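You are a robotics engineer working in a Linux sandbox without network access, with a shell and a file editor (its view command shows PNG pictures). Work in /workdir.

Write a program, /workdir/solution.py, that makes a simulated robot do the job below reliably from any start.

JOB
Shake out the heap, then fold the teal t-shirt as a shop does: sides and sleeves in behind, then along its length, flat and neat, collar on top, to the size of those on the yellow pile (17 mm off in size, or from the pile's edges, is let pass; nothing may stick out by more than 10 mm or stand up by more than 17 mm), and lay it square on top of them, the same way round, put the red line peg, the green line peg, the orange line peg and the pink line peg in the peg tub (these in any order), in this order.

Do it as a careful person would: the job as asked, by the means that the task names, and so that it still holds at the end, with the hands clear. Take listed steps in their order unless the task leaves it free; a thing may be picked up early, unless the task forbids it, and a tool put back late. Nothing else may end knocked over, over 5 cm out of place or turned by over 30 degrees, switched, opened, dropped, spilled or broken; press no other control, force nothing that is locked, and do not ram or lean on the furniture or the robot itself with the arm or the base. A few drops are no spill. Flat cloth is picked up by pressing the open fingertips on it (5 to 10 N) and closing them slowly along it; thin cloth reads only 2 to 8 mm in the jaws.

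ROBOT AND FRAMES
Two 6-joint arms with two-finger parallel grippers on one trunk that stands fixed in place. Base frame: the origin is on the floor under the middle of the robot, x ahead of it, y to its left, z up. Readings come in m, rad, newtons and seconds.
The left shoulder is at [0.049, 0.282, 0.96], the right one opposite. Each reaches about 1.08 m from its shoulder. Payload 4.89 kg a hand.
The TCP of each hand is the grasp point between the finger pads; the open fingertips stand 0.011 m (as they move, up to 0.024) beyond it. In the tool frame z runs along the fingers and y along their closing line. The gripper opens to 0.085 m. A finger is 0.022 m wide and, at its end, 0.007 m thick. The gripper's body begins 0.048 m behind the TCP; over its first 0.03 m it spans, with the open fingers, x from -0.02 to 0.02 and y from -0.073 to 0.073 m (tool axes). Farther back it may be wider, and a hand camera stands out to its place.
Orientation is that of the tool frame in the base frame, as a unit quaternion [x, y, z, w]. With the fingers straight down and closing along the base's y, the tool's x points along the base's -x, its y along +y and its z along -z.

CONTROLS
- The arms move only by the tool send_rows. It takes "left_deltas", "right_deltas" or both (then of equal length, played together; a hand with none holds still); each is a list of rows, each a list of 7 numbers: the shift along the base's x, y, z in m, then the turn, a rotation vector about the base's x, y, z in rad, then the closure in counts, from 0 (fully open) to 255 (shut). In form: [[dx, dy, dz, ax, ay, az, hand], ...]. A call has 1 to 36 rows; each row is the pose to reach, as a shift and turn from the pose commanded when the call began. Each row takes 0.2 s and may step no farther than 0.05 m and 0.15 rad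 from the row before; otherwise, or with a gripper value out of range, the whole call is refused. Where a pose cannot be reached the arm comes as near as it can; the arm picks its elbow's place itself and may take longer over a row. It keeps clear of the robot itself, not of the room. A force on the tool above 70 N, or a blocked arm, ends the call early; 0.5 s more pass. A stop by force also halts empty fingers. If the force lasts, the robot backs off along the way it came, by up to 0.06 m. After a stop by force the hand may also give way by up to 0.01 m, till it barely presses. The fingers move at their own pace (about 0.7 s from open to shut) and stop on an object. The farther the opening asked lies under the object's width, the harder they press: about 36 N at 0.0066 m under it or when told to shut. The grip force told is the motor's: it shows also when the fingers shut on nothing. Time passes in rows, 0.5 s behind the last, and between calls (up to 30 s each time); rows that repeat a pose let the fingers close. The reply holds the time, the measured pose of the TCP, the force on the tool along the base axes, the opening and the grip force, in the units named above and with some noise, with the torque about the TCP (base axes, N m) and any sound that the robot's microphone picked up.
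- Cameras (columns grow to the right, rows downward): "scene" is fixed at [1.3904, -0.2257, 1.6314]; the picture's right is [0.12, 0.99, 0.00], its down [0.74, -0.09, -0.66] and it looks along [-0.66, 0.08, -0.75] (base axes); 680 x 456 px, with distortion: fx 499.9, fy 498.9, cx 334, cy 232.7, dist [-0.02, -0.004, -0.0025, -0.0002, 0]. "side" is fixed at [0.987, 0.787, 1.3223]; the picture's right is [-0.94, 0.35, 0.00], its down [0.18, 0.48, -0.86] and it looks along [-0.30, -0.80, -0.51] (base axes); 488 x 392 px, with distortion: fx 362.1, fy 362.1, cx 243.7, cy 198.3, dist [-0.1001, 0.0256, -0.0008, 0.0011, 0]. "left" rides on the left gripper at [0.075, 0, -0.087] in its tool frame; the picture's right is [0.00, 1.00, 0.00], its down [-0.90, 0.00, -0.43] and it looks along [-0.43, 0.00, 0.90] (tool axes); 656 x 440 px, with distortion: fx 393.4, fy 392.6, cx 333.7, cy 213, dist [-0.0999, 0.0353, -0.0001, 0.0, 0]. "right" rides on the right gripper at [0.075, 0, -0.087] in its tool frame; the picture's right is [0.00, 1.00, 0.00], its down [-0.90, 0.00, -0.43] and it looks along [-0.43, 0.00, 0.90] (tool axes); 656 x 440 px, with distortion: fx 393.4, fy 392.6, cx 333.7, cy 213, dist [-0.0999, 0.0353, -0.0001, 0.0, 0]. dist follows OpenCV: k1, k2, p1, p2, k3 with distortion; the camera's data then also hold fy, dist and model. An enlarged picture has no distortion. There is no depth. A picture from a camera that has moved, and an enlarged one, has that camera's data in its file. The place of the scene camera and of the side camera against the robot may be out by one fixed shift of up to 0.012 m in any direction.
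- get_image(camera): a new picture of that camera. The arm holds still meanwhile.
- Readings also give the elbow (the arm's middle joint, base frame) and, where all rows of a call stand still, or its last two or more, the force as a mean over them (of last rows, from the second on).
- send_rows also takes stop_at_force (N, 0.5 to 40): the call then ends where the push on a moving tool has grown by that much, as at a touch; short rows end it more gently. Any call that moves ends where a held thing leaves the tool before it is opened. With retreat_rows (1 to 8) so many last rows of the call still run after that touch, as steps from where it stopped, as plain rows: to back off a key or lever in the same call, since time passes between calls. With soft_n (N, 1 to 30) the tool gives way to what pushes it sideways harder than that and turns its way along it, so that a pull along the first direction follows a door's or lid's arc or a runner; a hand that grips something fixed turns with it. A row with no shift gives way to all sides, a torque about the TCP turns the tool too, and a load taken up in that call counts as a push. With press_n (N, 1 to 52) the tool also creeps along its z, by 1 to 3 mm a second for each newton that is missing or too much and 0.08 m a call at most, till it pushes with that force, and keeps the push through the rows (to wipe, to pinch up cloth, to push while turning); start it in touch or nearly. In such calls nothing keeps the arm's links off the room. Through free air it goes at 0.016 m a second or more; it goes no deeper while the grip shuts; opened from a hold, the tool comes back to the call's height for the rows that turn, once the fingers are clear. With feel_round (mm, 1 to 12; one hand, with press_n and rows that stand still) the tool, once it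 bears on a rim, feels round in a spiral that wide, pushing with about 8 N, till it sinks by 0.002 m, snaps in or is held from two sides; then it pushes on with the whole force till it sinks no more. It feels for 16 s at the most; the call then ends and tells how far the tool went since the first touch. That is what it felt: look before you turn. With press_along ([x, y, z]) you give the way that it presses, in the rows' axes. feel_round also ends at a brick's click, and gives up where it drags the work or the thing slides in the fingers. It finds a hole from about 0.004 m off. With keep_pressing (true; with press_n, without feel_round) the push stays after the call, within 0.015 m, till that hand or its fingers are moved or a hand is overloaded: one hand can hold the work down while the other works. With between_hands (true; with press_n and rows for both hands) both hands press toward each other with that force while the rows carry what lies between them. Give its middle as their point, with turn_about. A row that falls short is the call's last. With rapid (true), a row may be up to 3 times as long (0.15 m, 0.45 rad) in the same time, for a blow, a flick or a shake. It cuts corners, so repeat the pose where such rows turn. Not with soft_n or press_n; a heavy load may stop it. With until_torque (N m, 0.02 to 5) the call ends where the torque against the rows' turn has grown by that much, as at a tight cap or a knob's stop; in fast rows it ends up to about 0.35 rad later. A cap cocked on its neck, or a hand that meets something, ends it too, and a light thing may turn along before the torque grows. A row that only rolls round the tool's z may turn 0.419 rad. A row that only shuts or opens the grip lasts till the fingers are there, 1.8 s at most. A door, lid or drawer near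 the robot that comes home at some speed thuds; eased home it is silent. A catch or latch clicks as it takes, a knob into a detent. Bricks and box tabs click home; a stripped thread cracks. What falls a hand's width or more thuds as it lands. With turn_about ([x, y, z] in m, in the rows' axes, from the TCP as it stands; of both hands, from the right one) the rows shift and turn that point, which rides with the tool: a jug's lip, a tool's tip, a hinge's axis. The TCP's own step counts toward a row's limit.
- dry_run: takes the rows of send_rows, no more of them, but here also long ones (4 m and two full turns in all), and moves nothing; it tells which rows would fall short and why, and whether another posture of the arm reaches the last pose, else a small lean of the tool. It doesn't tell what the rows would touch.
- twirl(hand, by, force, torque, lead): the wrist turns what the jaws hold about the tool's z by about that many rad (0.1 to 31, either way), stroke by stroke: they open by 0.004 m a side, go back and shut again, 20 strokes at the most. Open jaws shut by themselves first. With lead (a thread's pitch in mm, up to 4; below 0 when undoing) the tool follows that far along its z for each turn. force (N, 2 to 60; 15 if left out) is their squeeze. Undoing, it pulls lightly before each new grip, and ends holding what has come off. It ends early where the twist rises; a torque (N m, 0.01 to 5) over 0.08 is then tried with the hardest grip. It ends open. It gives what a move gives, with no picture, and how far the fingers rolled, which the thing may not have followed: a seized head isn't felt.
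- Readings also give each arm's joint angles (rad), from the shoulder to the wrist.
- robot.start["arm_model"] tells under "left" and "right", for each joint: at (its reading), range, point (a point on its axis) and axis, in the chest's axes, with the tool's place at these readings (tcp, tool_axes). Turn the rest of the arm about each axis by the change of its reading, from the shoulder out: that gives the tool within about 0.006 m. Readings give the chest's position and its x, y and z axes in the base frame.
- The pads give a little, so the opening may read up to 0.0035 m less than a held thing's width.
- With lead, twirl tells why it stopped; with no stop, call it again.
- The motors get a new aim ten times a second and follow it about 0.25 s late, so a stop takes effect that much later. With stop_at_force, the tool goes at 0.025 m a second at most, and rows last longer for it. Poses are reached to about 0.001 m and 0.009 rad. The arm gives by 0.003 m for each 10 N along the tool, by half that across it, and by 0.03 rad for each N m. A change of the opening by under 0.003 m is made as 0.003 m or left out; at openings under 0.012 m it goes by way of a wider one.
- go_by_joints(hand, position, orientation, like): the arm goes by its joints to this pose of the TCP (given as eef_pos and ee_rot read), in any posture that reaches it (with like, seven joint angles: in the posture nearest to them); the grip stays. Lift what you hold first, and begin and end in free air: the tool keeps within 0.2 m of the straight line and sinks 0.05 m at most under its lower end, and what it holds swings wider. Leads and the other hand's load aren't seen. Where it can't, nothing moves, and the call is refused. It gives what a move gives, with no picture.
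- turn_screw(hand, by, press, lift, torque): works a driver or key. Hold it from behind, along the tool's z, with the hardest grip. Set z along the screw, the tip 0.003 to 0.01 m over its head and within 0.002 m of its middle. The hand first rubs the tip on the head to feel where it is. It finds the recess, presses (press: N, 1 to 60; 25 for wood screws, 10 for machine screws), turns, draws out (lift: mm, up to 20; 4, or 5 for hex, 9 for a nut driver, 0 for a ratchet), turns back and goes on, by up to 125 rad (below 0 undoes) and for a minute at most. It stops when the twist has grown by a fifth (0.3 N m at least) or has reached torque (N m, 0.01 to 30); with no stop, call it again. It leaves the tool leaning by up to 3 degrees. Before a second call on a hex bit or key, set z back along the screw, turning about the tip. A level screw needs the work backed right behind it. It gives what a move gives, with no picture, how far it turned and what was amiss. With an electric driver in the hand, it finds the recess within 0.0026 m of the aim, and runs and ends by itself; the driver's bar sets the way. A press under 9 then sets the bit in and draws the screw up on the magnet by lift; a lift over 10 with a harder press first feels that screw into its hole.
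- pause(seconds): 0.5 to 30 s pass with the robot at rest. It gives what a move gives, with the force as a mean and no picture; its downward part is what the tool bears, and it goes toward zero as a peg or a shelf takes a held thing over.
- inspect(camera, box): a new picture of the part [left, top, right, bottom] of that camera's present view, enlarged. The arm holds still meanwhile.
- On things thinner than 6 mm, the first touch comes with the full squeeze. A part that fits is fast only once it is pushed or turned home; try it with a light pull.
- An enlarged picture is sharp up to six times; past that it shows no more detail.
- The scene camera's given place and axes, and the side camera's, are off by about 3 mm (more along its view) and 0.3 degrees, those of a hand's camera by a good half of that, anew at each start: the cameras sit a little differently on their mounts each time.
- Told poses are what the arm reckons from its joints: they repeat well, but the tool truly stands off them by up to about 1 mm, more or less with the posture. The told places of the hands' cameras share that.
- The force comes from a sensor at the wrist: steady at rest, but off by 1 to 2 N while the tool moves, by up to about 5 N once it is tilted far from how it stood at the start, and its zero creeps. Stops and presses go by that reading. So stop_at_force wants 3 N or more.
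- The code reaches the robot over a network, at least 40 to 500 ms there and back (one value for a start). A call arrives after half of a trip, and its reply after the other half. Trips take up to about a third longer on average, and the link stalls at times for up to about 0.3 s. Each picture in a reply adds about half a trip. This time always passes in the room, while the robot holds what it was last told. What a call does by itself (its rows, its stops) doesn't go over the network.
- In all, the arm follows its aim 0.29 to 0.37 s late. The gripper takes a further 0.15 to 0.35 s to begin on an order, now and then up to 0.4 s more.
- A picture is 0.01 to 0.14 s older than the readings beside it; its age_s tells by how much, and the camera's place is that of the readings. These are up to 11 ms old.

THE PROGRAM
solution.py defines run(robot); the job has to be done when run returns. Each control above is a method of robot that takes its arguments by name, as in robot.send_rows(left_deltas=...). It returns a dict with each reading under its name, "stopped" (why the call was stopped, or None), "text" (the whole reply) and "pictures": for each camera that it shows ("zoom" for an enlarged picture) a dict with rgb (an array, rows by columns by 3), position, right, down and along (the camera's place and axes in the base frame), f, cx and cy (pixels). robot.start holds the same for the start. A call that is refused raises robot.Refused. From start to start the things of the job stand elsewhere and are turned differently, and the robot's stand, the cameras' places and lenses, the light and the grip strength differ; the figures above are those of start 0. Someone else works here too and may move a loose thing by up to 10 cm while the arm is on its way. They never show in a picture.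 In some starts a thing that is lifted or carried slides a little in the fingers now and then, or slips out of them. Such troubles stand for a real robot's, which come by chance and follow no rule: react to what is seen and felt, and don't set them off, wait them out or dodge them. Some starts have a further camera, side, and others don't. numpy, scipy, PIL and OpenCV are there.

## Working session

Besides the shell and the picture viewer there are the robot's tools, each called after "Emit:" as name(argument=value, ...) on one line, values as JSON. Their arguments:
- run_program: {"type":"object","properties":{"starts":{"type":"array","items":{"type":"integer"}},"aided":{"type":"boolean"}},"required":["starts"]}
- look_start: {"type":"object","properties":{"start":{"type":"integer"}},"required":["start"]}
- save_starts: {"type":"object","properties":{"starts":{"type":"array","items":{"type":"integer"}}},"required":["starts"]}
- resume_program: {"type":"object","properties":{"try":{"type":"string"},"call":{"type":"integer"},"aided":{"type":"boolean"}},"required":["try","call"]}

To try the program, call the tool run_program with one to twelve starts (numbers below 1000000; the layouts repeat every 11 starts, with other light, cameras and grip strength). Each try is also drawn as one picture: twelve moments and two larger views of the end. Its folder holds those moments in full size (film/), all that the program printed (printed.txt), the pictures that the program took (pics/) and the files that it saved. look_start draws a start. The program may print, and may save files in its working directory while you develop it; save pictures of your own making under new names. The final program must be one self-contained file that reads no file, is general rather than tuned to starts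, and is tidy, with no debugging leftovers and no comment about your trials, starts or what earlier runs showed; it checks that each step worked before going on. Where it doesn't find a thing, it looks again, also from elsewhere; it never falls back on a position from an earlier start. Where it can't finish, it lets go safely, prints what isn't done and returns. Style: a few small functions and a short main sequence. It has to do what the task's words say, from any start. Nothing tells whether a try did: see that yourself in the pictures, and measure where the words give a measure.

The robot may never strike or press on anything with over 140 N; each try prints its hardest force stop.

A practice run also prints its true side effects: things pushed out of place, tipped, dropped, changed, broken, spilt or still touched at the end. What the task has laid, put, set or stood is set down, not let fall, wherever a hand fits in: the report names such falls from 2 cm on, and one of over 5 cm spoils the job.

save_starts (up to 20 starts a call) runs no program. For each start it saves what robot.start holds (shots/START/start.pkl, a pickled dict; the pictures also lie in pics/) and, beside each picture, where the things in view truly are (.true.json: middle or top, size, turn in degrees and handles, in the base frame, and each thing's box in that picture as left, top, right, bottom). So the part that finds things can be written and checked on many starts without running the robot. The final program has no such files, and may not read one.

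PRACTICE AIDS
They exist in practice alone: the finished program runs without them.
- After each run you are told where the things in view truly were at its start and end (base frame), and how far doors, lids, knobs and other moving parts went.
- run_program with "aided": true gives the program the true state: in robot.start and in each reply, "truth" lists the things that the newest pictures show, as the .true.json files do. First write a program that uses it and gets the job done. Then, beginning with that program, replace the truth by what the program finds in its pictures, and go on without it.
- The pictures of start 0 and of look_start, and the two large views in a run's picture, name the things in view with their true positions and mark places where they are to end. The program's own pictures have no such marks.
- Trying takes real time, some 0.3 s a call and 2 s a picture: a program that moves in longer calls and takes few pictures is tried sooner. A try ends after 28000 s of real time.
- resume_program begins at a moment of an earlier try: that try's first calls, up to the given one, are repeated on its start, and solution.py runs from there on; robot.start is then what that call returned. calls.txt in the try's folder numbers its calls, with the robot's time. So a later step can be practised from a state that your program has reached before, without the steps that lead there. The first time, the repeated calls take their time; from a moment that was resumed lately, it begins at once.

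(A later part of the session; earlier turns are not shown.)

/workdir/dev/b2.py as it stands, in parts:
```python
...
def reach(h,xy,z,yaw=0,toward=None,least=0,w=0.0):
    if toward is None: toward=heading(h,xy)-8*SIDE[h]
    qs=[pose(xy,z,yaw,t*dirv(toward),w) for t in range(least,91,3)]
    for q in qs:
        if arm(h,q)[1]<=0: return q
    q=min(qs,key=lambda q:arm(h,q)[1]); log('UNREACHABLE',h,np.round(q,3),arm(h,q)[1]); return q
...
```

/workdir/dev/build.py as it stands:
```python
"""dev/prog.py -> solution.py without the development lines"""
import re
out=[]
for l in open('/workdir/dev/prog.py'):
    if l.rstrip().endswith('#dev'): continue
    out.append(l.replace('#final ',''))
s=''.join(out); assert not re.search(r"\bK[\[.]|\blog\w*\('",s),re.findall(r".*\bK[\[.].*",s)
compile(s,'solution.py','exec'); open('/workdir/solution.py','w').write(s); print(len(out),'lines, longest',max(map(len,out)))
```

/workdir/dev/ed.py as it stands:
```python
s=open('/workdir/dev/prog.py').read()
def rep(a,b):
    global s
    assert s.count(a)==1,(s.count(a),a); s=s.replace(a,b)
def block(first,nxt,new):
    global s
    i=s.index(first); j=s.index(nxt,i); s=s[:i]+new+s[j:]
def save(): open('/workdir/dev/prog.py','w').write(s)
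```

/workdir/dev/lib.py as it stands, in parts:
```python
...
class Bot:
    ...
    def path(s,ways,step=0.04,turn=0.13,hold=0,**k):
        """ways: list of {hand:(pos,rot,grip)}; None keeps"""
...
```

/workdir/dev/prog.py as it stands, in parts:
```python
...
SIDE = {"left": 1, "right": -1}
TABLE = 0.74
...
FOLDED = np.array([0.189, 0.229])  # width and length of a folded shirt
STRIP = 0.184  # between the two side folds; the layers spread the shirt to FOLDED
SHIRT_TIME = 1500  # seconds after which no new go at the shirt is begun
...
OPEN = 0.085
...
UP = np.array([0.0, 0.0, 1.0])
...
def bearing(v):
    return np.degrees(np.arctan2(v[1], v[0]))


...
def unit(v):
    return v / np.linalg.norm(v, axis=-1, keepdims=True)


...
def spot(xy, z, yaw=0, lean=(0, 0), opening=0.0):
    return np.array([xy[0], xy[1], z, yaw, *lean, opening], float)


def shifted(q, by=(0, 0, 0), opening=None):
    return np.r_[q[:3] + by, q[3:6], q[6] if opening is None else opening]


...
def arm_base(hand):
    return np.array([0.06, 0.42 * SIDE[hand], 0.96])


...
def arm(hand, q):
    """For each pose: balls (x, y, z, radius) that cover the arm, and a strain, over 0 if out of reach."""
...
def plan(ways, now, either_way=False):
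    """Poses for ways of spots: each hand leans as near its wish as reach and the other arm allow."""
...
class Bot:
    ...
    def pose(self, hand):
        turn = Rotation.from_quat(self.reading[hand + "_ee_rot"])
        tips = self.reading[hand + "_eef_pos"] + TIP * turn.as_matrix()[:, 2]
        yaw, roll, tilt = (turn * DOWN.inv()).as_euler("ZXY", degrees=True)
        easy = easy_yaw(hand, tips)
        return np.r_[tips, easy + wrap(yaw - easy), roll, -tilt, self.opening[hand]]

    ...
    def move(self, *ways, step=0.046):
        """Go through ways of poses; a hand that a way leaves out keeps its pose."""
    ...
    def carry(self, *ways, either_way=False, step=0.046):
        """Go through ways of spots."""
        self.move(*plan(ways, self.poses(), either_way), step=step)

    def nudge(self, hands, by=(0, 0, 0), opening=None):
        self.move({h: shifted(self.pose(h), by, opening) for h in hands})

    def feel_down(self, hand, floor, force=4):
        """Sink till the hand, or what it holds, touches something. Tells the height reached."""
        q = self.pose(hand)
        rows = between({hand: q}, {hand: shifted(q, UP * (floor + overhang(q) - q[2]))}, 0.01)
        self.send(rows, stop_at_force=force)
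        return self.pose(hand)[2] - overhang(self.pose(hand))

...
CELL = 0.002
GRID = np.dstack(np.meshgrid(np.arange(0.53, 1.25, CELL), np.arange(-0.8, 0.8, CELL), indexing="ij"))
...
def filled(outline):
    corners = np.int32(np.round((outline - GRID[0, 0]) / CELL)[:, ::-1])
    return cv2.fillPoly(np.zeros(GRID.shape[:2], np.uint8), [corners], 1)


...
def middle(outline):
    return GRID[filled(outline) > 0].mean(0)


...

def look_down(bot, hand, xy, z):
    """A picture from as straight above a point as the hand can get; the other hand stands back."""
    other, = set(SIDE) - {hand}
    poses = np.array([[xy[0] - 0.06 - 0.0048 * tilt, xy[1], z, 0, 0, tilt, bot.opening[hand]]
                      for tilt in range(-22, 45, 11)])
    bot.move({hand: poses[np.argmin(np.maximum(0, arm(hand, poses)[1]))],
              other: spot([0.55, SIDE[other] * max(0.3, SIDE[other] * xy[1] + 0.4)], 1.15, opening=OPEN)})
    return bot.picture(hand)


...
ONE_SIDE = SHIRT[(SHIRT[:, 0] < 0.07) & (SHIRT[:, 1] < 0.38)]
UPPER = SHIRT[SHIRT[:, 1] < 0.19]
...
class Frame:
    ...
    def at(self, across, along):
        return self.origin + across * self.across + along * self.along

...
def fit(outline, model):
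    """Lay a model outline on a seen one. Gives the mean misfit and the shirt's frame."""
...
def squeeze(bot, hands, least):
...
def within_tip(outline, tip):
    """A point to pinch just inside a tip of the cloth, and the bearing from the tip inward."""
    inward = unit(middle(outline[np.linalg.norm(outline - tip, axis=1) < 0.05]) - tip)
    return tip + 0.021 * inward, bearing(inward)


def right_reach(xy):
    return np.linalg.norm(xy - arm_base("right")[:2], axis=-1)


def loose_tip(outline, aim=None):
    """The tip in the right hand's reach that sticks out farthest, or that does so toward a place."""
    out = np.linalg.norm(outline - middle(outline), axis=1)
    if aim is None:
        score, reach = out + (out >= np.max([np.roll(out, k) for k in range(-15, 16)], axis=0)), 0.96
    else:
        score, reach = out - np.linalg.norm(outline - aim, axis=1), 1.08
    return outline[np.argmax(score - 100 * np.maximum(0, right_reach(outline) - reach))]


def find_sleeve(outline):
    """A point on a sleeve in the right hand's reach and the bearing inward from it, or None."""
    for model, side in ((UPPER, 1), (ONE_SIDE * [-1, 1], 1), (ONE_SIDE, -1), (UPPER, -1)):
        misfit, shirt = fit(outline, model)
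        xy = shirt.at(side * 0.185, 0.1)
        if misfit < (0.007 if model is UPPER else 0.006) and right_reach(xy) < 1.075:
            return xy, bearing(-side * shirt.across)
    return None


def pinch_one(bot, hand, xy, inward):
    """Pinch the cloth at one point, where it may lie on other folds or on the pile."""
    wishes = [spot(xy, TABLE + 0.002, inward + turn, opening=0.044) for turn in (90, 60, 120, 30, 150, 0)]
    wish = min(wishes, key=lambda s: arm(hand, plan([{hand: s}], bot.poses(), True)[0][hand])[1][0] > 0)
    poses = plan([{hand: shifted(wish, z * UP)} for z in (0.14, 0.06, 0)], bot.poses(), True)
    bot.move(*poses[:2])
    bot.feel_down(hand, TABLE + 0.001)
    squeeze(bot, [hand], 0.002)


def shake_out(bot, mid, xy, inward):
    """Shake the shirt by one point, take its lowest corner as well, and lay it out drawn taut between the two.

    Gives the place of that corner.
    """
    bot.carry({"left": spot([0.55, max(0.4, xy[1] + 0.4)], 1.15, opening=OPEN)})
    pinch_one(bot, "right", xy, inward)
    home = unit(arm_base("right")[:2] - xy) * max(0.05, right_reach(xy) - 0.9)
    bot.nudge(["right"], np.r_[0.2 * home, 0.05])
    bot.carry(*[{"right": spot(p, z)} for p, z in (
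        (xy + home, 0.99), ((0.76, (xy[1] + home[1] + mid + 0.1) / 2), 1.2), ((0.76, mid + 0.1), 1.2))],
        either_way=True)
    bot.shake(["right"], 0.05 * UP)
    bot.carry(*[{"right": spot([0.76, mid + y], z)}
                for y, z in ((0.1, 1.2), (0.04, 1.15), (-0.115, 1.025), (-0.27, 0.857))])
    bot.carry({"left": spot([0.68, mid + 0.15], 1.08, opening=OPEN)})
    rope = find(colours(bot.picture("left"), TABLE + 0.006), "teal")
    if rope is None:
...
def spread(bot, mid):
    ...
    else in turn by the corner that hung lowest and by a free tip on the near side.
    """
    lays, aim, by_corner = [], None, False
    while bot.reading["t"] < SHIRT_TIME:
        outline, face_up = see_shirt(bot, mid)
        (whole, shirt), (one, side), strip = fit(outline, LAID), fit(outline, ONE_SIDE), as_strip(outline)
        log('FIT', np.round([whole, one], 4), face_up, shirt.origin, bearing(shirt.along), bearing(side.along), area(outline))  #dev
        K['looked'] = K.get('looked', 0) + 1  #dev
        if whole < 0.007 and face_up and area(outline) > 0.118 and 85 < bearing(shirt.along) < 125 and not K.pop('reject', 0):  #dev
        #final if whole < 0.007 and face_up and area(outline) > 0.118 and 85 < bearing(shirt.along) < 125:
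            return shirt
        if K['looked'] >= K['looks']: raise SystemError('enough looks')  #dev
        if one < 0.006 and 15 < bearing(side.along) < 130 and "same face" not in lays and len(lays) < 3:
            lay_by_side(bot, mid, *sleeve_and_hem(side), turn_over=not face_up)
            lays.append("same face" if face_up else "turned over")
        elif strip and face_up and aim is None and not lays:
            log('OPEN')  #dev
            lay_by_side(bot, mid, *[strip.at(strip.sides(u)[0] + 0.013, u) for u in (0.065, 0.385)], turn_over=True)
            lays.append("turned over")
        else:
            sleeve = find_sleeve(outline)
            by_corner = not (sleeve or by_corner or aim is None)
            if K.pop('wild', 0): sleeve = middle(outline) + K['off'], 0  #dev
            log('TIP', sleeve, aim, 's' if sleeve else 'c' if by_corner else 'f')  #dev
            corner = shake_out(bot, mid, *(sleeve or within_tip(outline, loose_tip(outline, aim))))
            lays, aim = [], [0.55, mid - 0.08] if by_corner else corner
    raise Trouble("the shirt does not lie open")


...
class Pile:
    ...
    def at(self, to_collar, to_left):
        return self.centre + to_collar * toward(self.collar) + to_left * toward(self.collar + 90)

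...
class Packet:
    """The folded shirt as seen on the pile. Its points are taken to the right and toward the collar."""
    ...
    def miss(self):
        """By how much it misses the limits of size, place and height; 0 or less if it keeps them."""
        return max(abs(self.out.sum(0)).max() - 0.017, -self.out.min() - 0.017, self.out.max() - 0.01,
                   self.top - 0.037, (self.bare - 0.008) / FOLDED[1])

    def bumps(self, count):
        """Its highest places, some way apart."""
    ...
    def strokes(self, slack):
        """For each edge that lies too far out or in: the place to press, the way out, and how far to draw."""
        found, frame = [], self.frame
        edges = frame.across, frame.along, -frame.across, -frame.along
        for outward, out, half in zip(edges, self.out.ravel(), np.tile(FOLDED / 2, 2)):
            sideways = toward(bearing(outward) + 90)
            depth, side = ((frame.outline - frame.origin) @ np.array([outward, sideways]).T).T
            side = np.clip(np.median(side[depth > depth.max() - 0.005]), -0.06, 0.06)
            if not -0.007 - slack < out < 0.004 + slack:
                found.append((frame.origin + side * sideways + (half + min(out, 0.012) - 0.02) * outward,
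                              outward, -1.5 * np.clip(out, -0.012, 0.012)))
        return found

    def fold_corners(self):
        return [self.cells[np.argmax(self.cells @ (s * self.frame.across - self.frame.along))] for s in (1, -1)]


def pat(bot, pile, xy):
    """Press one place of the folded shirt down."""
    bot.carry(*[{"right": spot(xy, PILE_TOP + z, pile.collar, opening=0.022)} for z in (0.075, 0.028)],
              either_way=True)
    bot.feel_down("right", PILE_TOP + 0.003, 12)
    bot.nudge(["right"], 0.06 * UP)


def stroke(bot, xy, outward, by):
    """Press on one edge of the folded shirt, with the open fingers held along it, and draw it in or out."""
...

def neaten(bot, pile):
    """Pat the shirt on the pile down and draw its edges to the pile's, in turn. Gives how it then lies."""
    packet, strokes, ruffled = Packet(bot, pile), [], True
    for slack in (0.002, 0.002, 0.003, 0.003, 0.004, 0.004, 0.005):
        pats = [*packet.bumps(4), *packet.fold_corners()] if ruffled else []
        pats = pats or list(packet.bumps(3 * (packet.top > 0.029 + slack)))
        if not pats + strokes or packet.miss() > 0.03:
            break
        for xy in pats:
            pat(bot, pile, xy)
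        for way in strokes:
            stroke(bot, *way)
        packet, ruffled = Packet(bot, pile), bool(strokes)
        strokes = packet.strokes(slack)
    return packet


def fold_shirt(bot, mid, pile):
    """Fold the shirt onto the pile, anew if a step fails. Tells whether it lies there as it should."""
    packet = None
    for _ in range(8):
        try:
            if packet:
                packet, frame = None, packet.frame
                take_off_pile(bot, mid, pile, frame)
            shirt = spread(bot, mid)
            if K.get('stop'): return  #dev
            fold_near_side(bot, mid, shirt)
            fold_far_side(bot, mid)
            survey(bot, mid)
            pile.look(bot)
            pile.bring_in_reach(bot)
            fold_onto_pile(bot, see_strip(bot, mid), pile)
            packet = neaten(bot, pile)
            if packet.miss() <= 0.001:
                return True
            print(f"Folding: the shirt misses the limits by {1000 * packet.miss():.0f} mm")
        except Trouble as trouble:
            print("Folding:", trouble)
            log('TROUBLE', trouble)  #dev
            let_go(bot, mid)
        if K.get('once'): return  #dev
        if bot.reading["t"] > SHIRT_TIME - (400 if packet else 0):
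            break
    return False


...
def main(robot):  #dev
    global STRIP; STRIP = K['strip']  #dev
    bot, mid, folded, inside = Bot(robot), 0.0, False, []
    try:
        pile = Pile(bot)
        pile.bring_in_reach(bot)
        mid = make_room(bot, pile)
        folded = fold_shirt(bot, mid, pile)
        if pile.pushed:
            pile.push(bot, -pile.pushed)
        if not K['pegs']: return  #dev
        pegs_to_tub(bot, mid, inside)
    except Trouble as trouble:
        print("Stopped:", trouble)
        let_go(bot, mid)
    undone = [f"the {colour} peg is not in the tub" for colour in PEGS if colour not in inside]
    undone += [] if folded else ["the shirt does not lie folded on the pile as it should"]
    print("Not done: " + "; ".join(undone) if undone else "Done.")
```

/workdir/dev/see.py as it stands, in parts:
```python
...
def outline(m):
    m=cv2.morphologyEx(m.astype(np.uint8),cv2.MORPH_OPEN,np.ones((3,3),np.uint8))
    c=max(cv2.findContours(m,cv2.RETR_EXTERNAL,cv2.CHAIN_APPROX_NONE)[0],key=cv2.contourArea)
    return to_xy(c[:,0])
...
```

View /workdir/v/b.png

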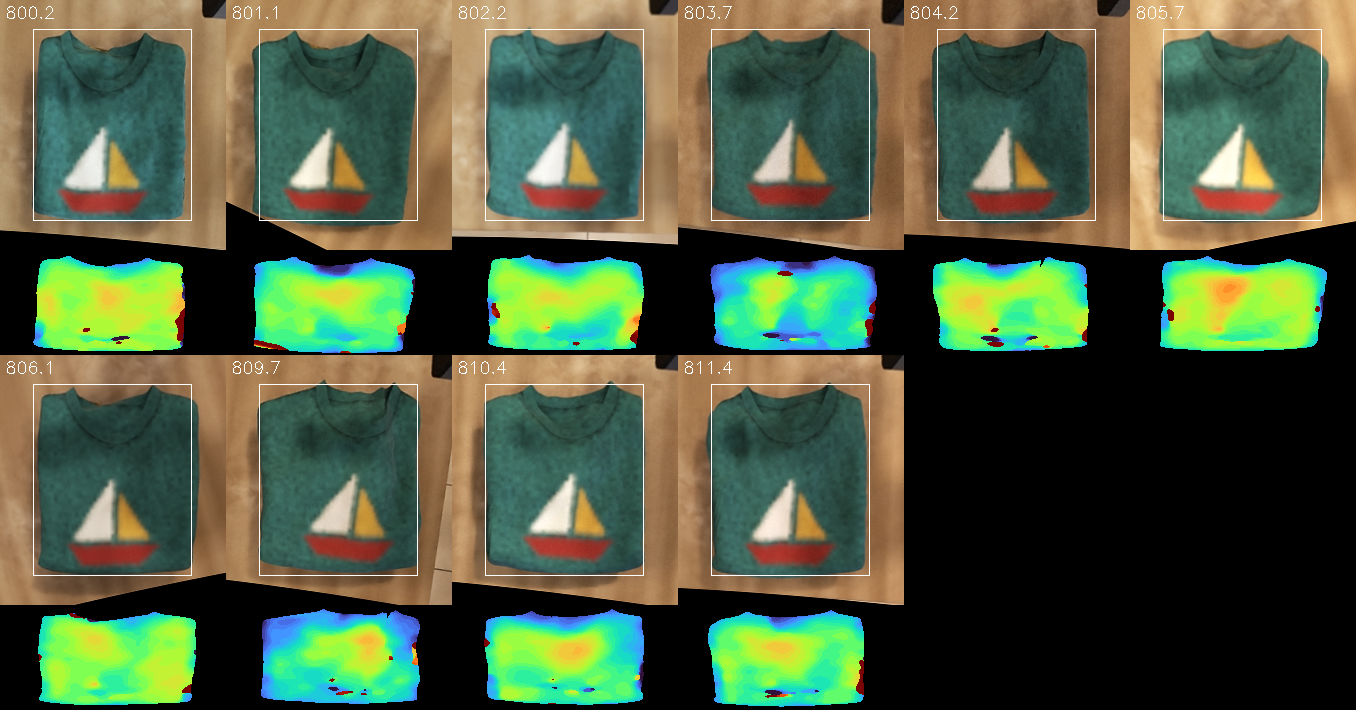

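View /workdir/v/a.png

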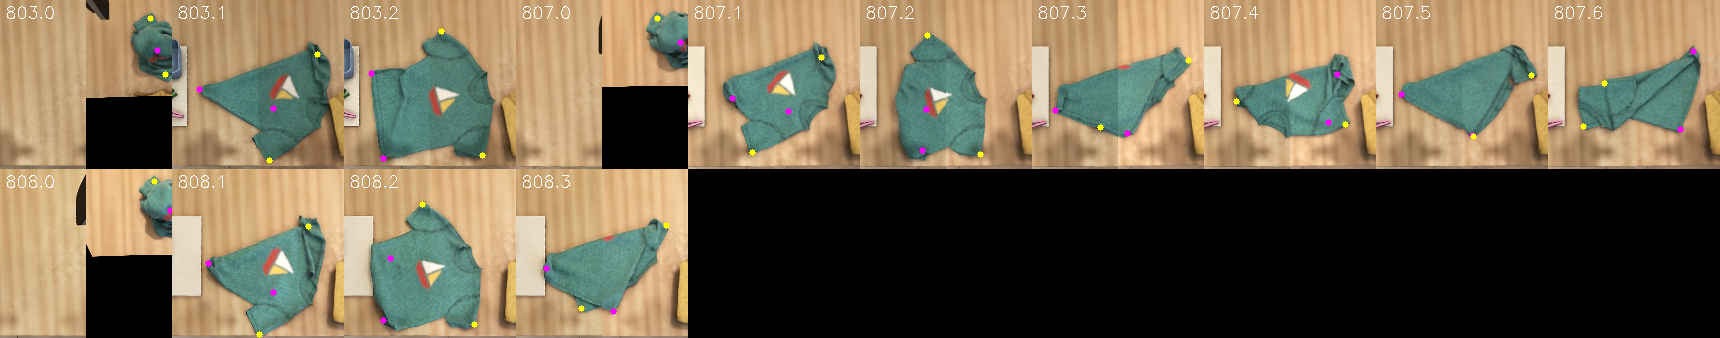

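```bash
cd /workdir; cat /tmp/t/rp.py; grep -E '^(ROOM|FIT |TIP|ROPE|PINCH|UNR|TROU)' runs/026_start807/log.txt | cut -c1-170; grep -E '^(ROOM|FIT |TIP|ROPE|PINCH|UNR|TROU)' runs/026_start808/log.txt | cut -c1-170; grep -B8 TROUBLE runs/026_start808/log.txt | cut -c1-220
```

```text
import sys; sys.path.insert(0,'/workdir/dev')
from surv import *
import re
R=[]
for D in sorted(sum([glob.glob(f'/workdir/runs/{a}*') for a in sys.argv[1:]],[])):
    X=at(D,'FIT','2',True); T=open(D+'/log.txt').read().splitlines()
    if len(X)<1: continue
    K2=np.array(X[0][2][0]['own_corners']); d=np.linalg.norm(K2[0,:2]-K2[1,:2])
    (l,r,S),=at(D,'ROPE','0',True); v=[float(x) for x in re.findall(r'-?\d+\.\d*',[x for x in T if x.startswith('ROPE')][0])]; c=np.array(v[:2]); xy=np.array(v[2:4])
    K=np.array(S[0]['own_corners']); res=0.0007; B=(c[0]-0.075,c[0]+0.06,c[1]-0.13,c[1]+0.02)
    im=top(l,0.746,B,res,False); im=np.uint8(255*(im/255.)**0.65); px=lambda p:(int((B[3]-p[1])/res),int((B[1]-p[0])/res))
    for p in K[:2]: cv2.circle(im,px(p),3,(255,0,255),-1)
    cv2.circle(im,px(xy),4,(255,255,255),1); k=K[np.argmax(K[:2,1])]
    R.append((d,im,f"{D[-3:]} {d*1e3:.0f} z{(k[2]-0.74)*1e3:.0f} d{np.linalg.norm(k[:2]-xy)*1e3:.0f}"))
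R.sort(key=lambda r:r[0]); h=min(r[1].shape[0] for r in R); w=min(r[1].shape[1] for r in R)
mont([r[1][:h,:w] for r in R],9,'/workdir/v/a.png',1,[r[2] for r in R])
ROOM 0.1259292549053728 0.1259292549053728 0.2470000000000011 ['green']
ROOM 0.1259292549053728 0.1259292549053728 0.2470000000000011 []
FIT [0.0237 0.0164] False [ 1.06935527 -0.15498094] -157.85113174966642 -10.164370045747537 0.030825999071240062
TIP None None f
PINCH 0 0.002 [0.0059]
ROPE [0.806 0.18 ] [0.80155404 0.1677626 ]
PINCH 0 0.002 [0.004]
FIT [0.0113 0.0057] True [ 0.7141017  -0.02265601] 49.88347796143109 50.979022600677915 0.08554599927723999
UNREACH 0.003
PINCH 0 0.002 [0.0035, 0.0035]
FIT [0.01   0.0055] True [0.83896739 0.00624693] 113.25906735110487 116.75486165962674 0.09892200097723172
TIP (array([0.63331036, 0.02321932]), np.float64(26.754861659626734)) [0.81799771 0.27843243] s
PINCH 0 0.002 [0.0035]
ROPE [0.784 0.254] [0.78741703 0.24143639]
PINCH 0 0.002 [0.0024]
FIT [0.0169 0.0123] False [0.69726941 0.09655875] 18.862112566442114 4.2587388174499585 0.07353199943074201
TIP None [0.8025948  0.32611497] c
UNREACH 0.004
UNREACH 0.058
UNREACH 0.137
UNREACH 0.005
UNREACH 0.074
PINCH 0 0.002 [0.0044]
ROPE [0.806 0.214] [0.79885649 0.20311466]
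PINCH 0 0.002 [0.0064]
FIT [0.0155 0.0113] True [0.65247116 0.0853631 ] -3.248914389135437 -150.6677193729089 0.06688199904722511
TIP None [0.55, np.float64(0.04592925490537279)] f
PINCH 0 0.002 [0.0055]
ROPE [0.764 0.19 ] [0.76504666 0.17702214]
PINCH 0 0.002 [0.0044]
FIT [0.0183 0.0112] False [0.71763426 0.06505379] 14.484731710991865 81.07864407005896 0.07384200067440422
TIP None [0.80353002 0.32583463] c
UNREACH 0.014
UNREACH 0.074
UNREACH 0.144
UNREACH 0.06
PINCH 0 0.002 [0.004]
ROPE [0.83  0.224] [0.8238413 0.2125287]
PINCH 0 0.002 [0.0048]
FIT [0.0153 0.0084] False [ 0.88246109 -0.09031126] 96.9993491207131 101.80259504334224 0.07320600041212068
ROOM 0.16578361492235189 0.16578361492235189 0.2370000000000011 ['green', 'pink']
ROOM 0.16578361492235189 0.16578361492235189 0.2370000000000011 ['pink']
ROOM 0.16578361492235189 0.16578361492235189 0.2370000000000011 []
FIT [0.0238 0.0161] False [ 1.10453215 -0.20631401] -179.61070391693414 -27.366606092527057 0.030254000299335004
TIP None None f
PINCH 0 0.002 [0.0068]
ROPE [0.854 0.208] [0.84351964 0.20027456]
PINCH 0 0.002 [0.0044]
FIT [0.0113 0.0051] True [ 0.70392706 -0.04192801] 61.30339376380654 60.00826569400359 0.09267599921112477
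UNREACH 0.006
PINCH 0 0.002 [0.0036, 0.004]
FIT [0.0088 0.0049] True [0.83017608 0.00681072] 111.3656444809099 112.73420128057128 0.12036600181731871
TIP (array([0.61923414, 0.03111726]), np.float64(22.734201280571284)) [0.81614496 0.32583977] s
PINCH 0 0.002 [0.0032]
ROPE [0.81  0.282] [0.80156893 0.27207844]
PINCH 0 0.002 [0.0036]
FIT [0.0185 0.012 ] False [0.69602765 0.05386575] 40.64950384414408 -7.144321943981909 0.07425600086623435
TIP None [0.80913763 0.34828732] c
UNREACH 0.059
UNREACH 0.136
UNREACH 0.011
UNREACH 0.108
UNREACH 0.001
UNREACH 0.027
UNREACH 0.059
UNREACH move 0.056
TROUBLE a hand fell short
PLAN 2376 {'right': '56/0/44'}
UNREACH 0.001
PLAN 5531 {'right': '86/0/55'}
UNREACH 0.027
PLAN 17083 {'right': '-3/44/22 -3/0/44 -3/0/44'}
UNREACH 0.059
UNREACH move 0.056
[t=213.1 dt=4.0 real=5.3] L [0.55  0.739 1.137] [-0.  0. -0.] w=0.0852 F=[0.5, -0.5, 0.4] R [0.803 0.337 0.854] [-4. 22. 33.] w=0.0436 F=[0.6, 0.7, 1.3] stop=None
TROUBLE a hand fell short
```

```bash
cd /workdir; rm -f v/a.png; python3 /tmp/t/rp.py 024 025_start78 025_start79[0-3] 026; python3 - <<'E'
import sys; sys.path.insert(0,'/workdir/dev')
from surv import *
import re
for D in sorted(glob.glob('/workdir/runs/02[456]_*')):
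    n=int(D[-3:])
    if 794<=n<=799: continue
    T=open(D+'/log.txt').read().splitlines(); mid=float([l for l in T if l.startswith('ROOM')][-1].split()[1]); v=[float(x) for x in re.findall(r'-?\d+\.\d*',[x for x in T if x.startswith('ROPE')][0])]
    F=[l for l in T if l.startswith('FIT ')]; g=lambda l:np.round(np.array([float(x) for x in re.findall(r'-?\d+\.\d*',l)[:2]])*1e3,1)
    print(n,n%11,round(mid,3),'end',round(v[0],3),round(v[1]-mid,3),g(F[1]),g(F[2]),[l.split()[-1] for l in T if l.startswith('PINCH')][:2])
E
```

```text
776 6 0.0 end 0.816 0.126 [7.2 2. ] [5.4 3.5] ['[0.0072]', '[0.0032]']
777 7 0.0 end 0.844 0.046 [7.7 2.9] [5.8 3.8] ['[0.0072]', '[0.0044]']
778 8 -0.017 end 0.824 0.123 [9.4 3.5] [4.  2.4] ['[0.0076]', '[0.004]']
779 9 0.053 end 0.854 0.067 [6.9 2.5] [4.4 2.6] ['[0.0046]', '[0.0034]']
780 10 -0.083 end 0.84 0.105 [9.8 3.9] [7.7 5.2] ['[0.0056]', '[0.004]']
781 0 -0.077 end 0.862 0.029 [9.1 3.2] [5.1 3.2] ['[0.0064]', '[0.0036]']
782 1 0.136 end 0.834 0.132 [8.9 3.1] [4.5 2.6] ['[0.008]', '[0.0032]']
783 2 0.062 end 0.856 0.044 [7. 2.] [5.3 2.3] ['[0.0064]', '[0.002]']
784 3 0.065 end 0.816 0.129 [9.3 3.7] [3.6 2. ] ['[0.006]', '[0.0032]']
785 4 0.128 end 0.864 0.006 [10.3  3.8] [5.1 2.1] ['[0.0063]', '[0.0033]']
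786 5 0.16 end 0.834 0.114 [7.5 3.2] [5.  2.7] ['[0.0059]', '[0.004]']
787 6 0.0 end 0.836 0.052 [6.9 2.4] [4.7 2.6] ['[0.006]', '[0.004]']
788 7 0.0 end 0.842 0.076 [7.9 2.7] [5.  3.8] ['[0.0065]', '[0.004]']
789 8 -0.017 end 0.842 0.087 [9.3 4.1] [5.6 2.2] ['[0.0057]', '[0.0048]']
790 9 0.055 end 0.832 0.093 [9.6 4.1] [5.7 2.6] ['[0.008]', '[0.0044]']
791 10 -0.08 end 0.846 0.062 [10.5  5.2] [5.  4.2] ['[0.0059]', '[0.004]']
792 0 -0.083 end 0.834 0.133 [7.2 2.2] [9.8 3.8] ['[0.0056]', '[0.0068]']
793 1 0.134 end 0.858 0.064 [8.7 3.7] [4.1 3. ] ['[0.006]', '[0.0036]']
800 8 -0.017 end 0.85 0.081 [8.1 3.8] [5.4 2. ] ['[0.004]', '[0.0044]']
801 9 0.057 end 0.83 0.113 [7.  2.4] [4.2 2.6] ['[0.0082]', '[0.0035]']
802 10 -0.079 end 0.834 0.085 [9.4 4.5] [5.4 4.3] ['[0.0073]', '[0.0036]']
803 0 -0.079 end 0.854 0.063 [9.8 3.7] [4.6 3.8] ['[0.0067]', '[0.0044]']
804 1 0.136 end 0.856 0.068 [8.7 3.3] [5.1 2.1] ['[0.0073]', '[0.0036]']
805 2 0.064 end 0.86 0.042 [8.6 3.5] [4.3 2.2] ['[0.0059]', '[0.0028]']
806 3 0.065 end 0.854 0.061 [6.8 2.4] [6.4 3.7] ['[0.0044]', '[0.0032]']
807 4 0.126 end 0.806 0.054 [11.3  5.7] [10.   5.5] ['[0.0059]', '[0.004]']
808 5 0.166 end 0.854 0.042 [11.3  5.1] [8.8 4.9] ['[0.0068]', '[0.0044]']
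809 6 0.0 end 0.846 0.08 [8.2 3.5] [4.9 2.3] ['[0.0051]', '[0.0036]']
810 7 0.0 end 0.858 0.062 [8.1 2.7] [6.2 2.9] ['[0.0061]', '[0.0032]']
811 8 -0.019 end 0.854 0.075 [10.9  5.1] [4.7 3. ] ['[0.0059]', '[0.0037]']
```

View /workdir/v/a.png

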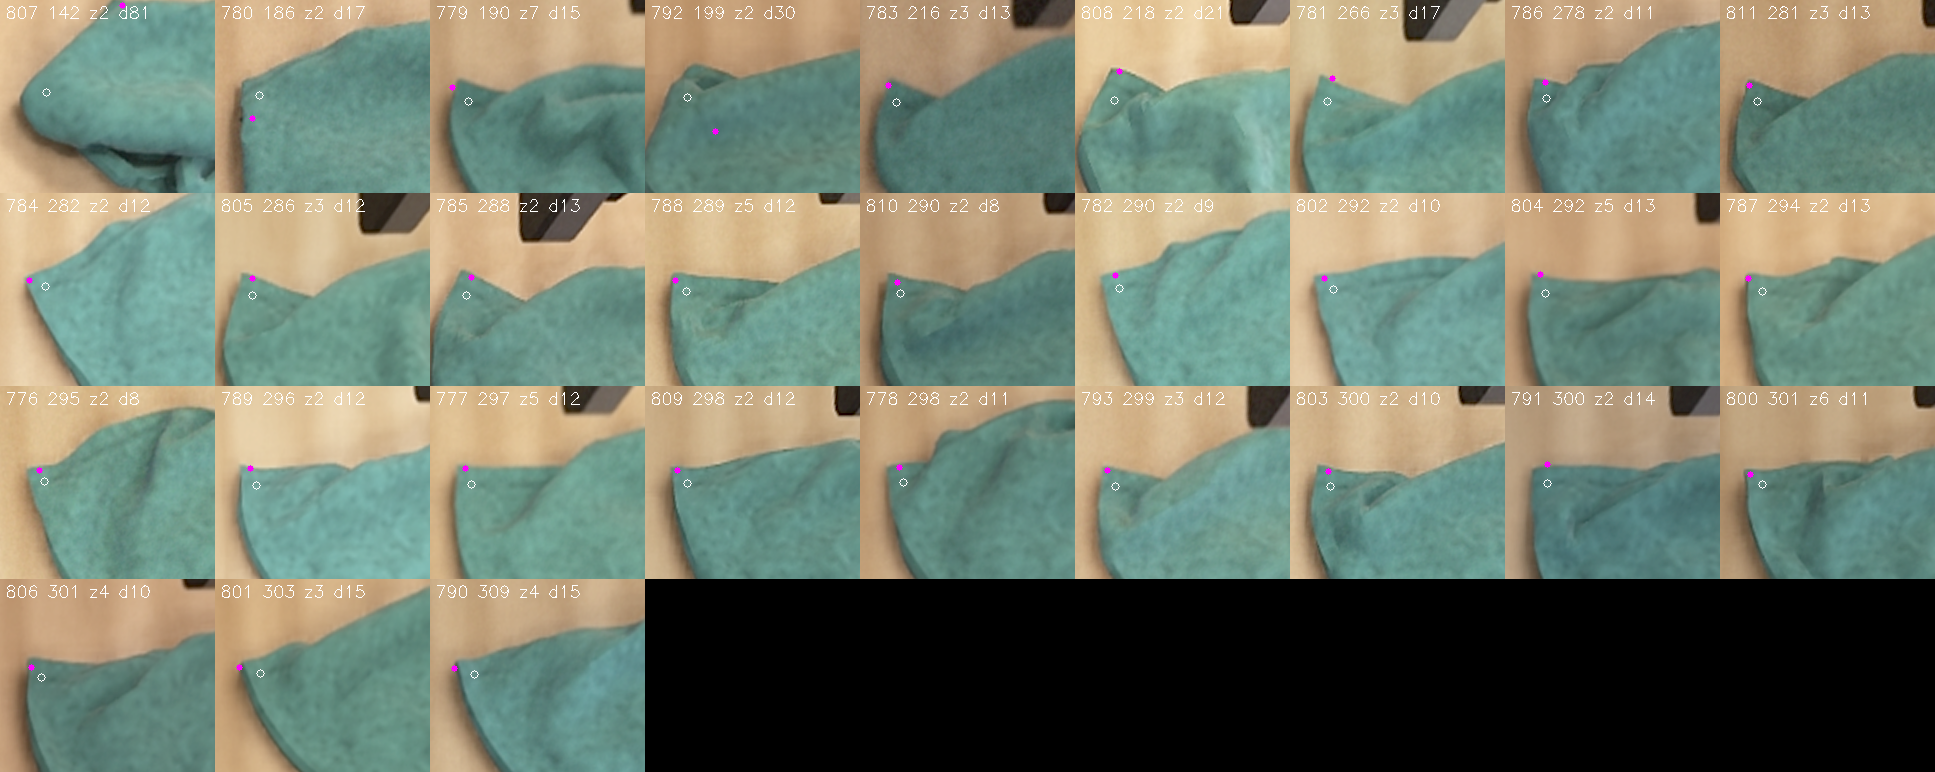

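```bash
cd /workdir; cat > /tmp/t/e9.py <<'E'
exec(open('/workdir/dev/ed.py').read())
rep("STRIP = 0.184  #","STRIP = 0.182  #")
rep('''    global STRIP; STRIP = K['strip']  #dev
''','')
block('def loose_tip(','def pinch_one(','''def loose_tip(outline, aim=None):
    """The tip of the cloth that sticks out toward a place, or else the farthest in the right hand's reach."""
    out = np.linalg.norm(outline - middle(outline), axis=1)
    if aim is not None:
        return outline[np.argmax(out - np.linalg.norm(outline - aim, axis=1))]
    peaks = out >= np.max([np.roll(out, k) for k in range(-15, 16)], axis=0)
    return outline[np.argmax(out + peaks - 100 * np.maximum(0, right_reach(outline) - 0.96))]


def find_sleeve(outline):
    """A point on a sleeve and the bearing inward from it, or None."""
    for model, side, limit in ((UPPER, 1, 0.008), (ONE_SIDE * [-1, 1], 1, 0.006), (ONE_SIDE, -1, 0.006)):
        misfit, shirt = fit(outline, model)
        xy = shirt.at(side * 0.185, 0.1)
        if misfit < limit and cv2.pointPolygonTest(np.float32(outline), xy.tolist(), True) > 0.01:
            return xy, bearing(-side * shirt.across)
    return None


''')
block('def pinch_one(','def shake_out(','''def pinch_one(bot, hand, xy, inward):
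    """Pinch the cloth at one point, where it may lie on other folds or on the pile, and lift it a little."""
    stand_back(bot, hand, xy)
    wishes = [spot(xy, TABLE + 0.002, inward + turn, opening=0.044) for turn in (90, 60, 120, 30, 150, 0)]
    wish = min(wishes, key=lambda s: arm(hand, plan([{hand: s}], bot.poses(), True)[0][hand])[1][0] > 0)
    poses = plan([{hand: shifted(wish, z * UP)} for z in (0.14, 0.06, 0)], bot.poses(), True)
    bot.move(*poses[:2])
    bot.feel_down(hand, TABLE + 0.001)
    squeeze(bot, [hand], 0.002)
    bot.nudge([hand], np.r_[0.01 * unit(arm_base(hand)[:2] - xy), 0.05])


def bring_over(bot, mid, outline, xy, inward):
    """Draw a point of the cloth, with the left hand, to a bare place in the right hand's reach."""
    bare = np.minimum(0.035, CELL * cv2.distanceTransform(1 - filled(outline), cv2.DIST_L2, 3))
    allowed = (right_reach(GRID) < 0.99) & (abs(GRID[..., 1] - mid) < 0.18) & (GRID[..., 0] > 0.6)
    place = GRID[allowed][np.argmax((10 * bare - np.linalg.norm(GRID - xy, axis=2))[allowed])]
    log('OVER', xy, place)  #dev
    pinch_one(bot, "left", xy, inward)
    yaw = bot.pose("left")[3]
    bot.carry(*[{"left": spot(place, TABLE + z, yaw)} for z in (0.07, 0.012)])
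    bot.nudge(["left"], 0.004 * UP, 0.026)
    bot.nudge(["left"], np.r_[0.03 * unit(arm_base("left")[:2] - place), 0.1])
    return place, yaw + 90


''')
rep('''    bot.carry({"left": spot([0.55, max(0.4, xy[1] + 0.4)], 1.15, opening=OPEN)})
    pinch_one(bot, "right", xy, inward)
    home = unit(arm_base("right")[:2] - xy) * max(0.05, right_reach(xy) - 0.9)
    bot.nudge(["right"], np.r_[0.2 * home, 0.05])
''','''    pinch_one(bot, "right", xy, inward)
    home = unit(arm_base("right")[:2] - xy) * max(0.05, right_reach(xy) - 0.9)
''')
rep('''    stand_back(bot, hand, xy)
''','''    bot.carry(standing_back(hand, xy))
''')
rep('''def look_down(bot, hand, xy, z):
    """A picture from as straight above a point as the hand can get; the other hand stands back."""
    other, = set(SIDE) - {hand}
''','''def standing_back(hand, xy):
    """A way for the other hand, out of the room that this one needs to work at a point."""
    other, = set(SIDE) - {hand}
    return {other: spot([0.55, SIDE[other] * max(0.3, SIDE[other] * xy[1] + 0.4)], 1.15, opening=OPEN)}


def look_down(bot, hand, xy, z):
    """A picture from as straight above a point as the hand can get."""
''')
rep('''    bot.move({hand: poses[np.argmin(np.maximum(0, arm(hand, poses)[1]))],
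              other: spot([0.55, SIDE[other] * max(0.3, SIDE[other] * xy[1] + 0.4)], 1.15, opening=OPEN)})
''','''    bot.move({hand: poses[np.argmin(np.maximum(0, arm(hand, poses)[1]))], **standing_back(hand, xy)})
''')
rep('''            corner = shake_out(bot, mid, *(sleeve or within_tip(outline, loose_tip(outline, aim))))
''','''            hold = sleeve or within_tip(outline, loose_tip(outline, aim))
            if right_reach(hold[0]) > 1.03:
                hold = bring_over(bot, mid, outline, *hold)
            corner = shake_out(bot, mid, *hold)
''')
rep("and not K.pop('reject', 0):","and not (K.get('reject') and K['reject'].pop()):")
rep("outward, -1.5 * np.clip(out, -0.012, 0.012)))","outward, -2 * np.clip(out, -0.008, 0.011)))")
block('def neaten(','def fold_shirt(','''def neaten(bot, pile):
    """Pat the shirt on the pile down and draw its edges to the pile's. Gives how it then lies."""
    packet = Packet(bot, pile)
    pats, strokes = [*packet.bumps(4), *packet.fold_corners()], []
    for slack in (0.002, 0.002, 0.003, 0.004, 0.005, 0.005, 0.005):
        if not pats + strokes or packet.miss() > 0.03:
            break
        for xy in pats:
            pat(bot, pile, xy)
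        for way in strokes:
            stroke(bot, *way)
        packet = Packet(bot, pile)
        pats, strokes = list(packet.bumps(3 * (packet.top > 0.0295 + slack))), packet.strokes(slack)
    return packet


''')
save()
E
python3 /tmp/t/e9.py
cat > dev/knobs.py <<'E'
BASE=dict(looks=8,pegs=0,once=1,stop=1)
def vary(n):
    if n<835: return dict(reject=[1,1])
    return dict(wild=1,off=[(0,0),(0.03,0.03),(-0.03,0.03),(0.03,-0.03),(-0.03,-0.03),(0,0.05)][[837,840,841,848,851,852].index(n)])
E
python3 dev/build.py; cd /tmp/t; rm -f log.txt; SCRIPT=diag,flat,diag,flat,diag,flat python3 /workdir/dev/sim.py 815 818 819 822; SCRIPT=heap,heap,heap,heap,diag,flat python3 /workdir/dev/sim.py 841; grep -E '^(UNREACH move|CLO|Tra|TRO|=====T|OVER|TIP)' log.txt | cut -c1-170 | head -60
```

```text
1079 lines, longest 121
TIP None None f
TIP (array([0.97464889, 0.07787184]), np.float64(-161.86472590355336)) [0.80523059 0.32881846] s
OVER [0.97464889 0.07787184] [ 0.966 -0.022]
TIP (array([0.97464889, 0.07787184]), np.float64(-161.86472590355336)) [0.80515714 0.32904454] s
OVER [0.97464889 0.07787184] [ 0.966 -0.022]
=====T 293 6 [] (array([ 0.746, -0.199]), 3.0)
TIP None None f
TIP (array([0.97456574, 0.0705483 ]), np.float64(-161.96638932605597)) [0.80530611 0.3216583 ] s
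OVER [0.97456574 0.0705483 ] [ 0.968 -0.026]
TIP (array([0.97456574, 0.0705483 ]), np.float64(-161.96638932605597)) [0.80504109 0.32247393] s
OVER [0.97456574 0.0705483 ] [ 0.968 -0.026]
=====T 275 6 [] (array([ 0.7 , -0.21]), 4.0)
TIP None None f
TIP (array([0.97458149, 0.10449087]), np.float64(-161.97365737567793)) [0.80530183 0.3556418 ] s
OVER [0.97458149 0.10449087] [ 0.958 -0.004]
TIP (array([0.97458149, 0.10449087]), np.float64(-161.97365737567793)) [0.80530183 0.3556418 ] s
OVER [0.97458149 0.10449087] [ 0.958 -0.004]
=====T 295 6 [] (array([ 0.699, -0.179]), -6.0)
TIP None None f
TIP (array([ 0.97462887, -0.07340981]), np.float64(-161.96698743893674)) [0.80512017 0.17828179] s
TIP (array([ 0.97462887, -0.07340981]), np.float64(-161.96698743893674)) [0.80512017 0.17828179] s
=====T 239 6 [] (array([ 0.702, -0.345]), 4.0)
TIP (array([ 0.96243403, -0.25401267]), 0) None s
TIP None [0.80530183 0.3556418 ] c
TIP None [0.55, np.float64(0.08152130637864279)] f
TIP None [0.80530183 0.3556418 ] c
TIP None [0.55, np.float64(0.08152130637864279)] f
=====T 301 7 [] (array([ 0.699, -0.179]), -6.0)
```

```bash
cd /workdir; sed -i 's/SIDE\[other\] \* max(0.3, SIDE/SIDE[other] * max(0.4, SIDE/' dev/prog.py; cd /tmp/t; rm -f log.txt; SCRIPT=diag,flat,diag,flat,diag,flat python3 /workdir/dev/sim.py 819 825; grep -E '^(UNREACH move|CLO|Tra|TRO|=====T)' log.txt; cd /workdir; cp dev/prog.py solution.py
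```

```text
=====T 296 6 [] (array([ 0.699, -0.179]), -6.0)
=====T 247 6 [] (array([ 0.71843423, -0.51714945]), np.float64(-4.998734474182129))
```

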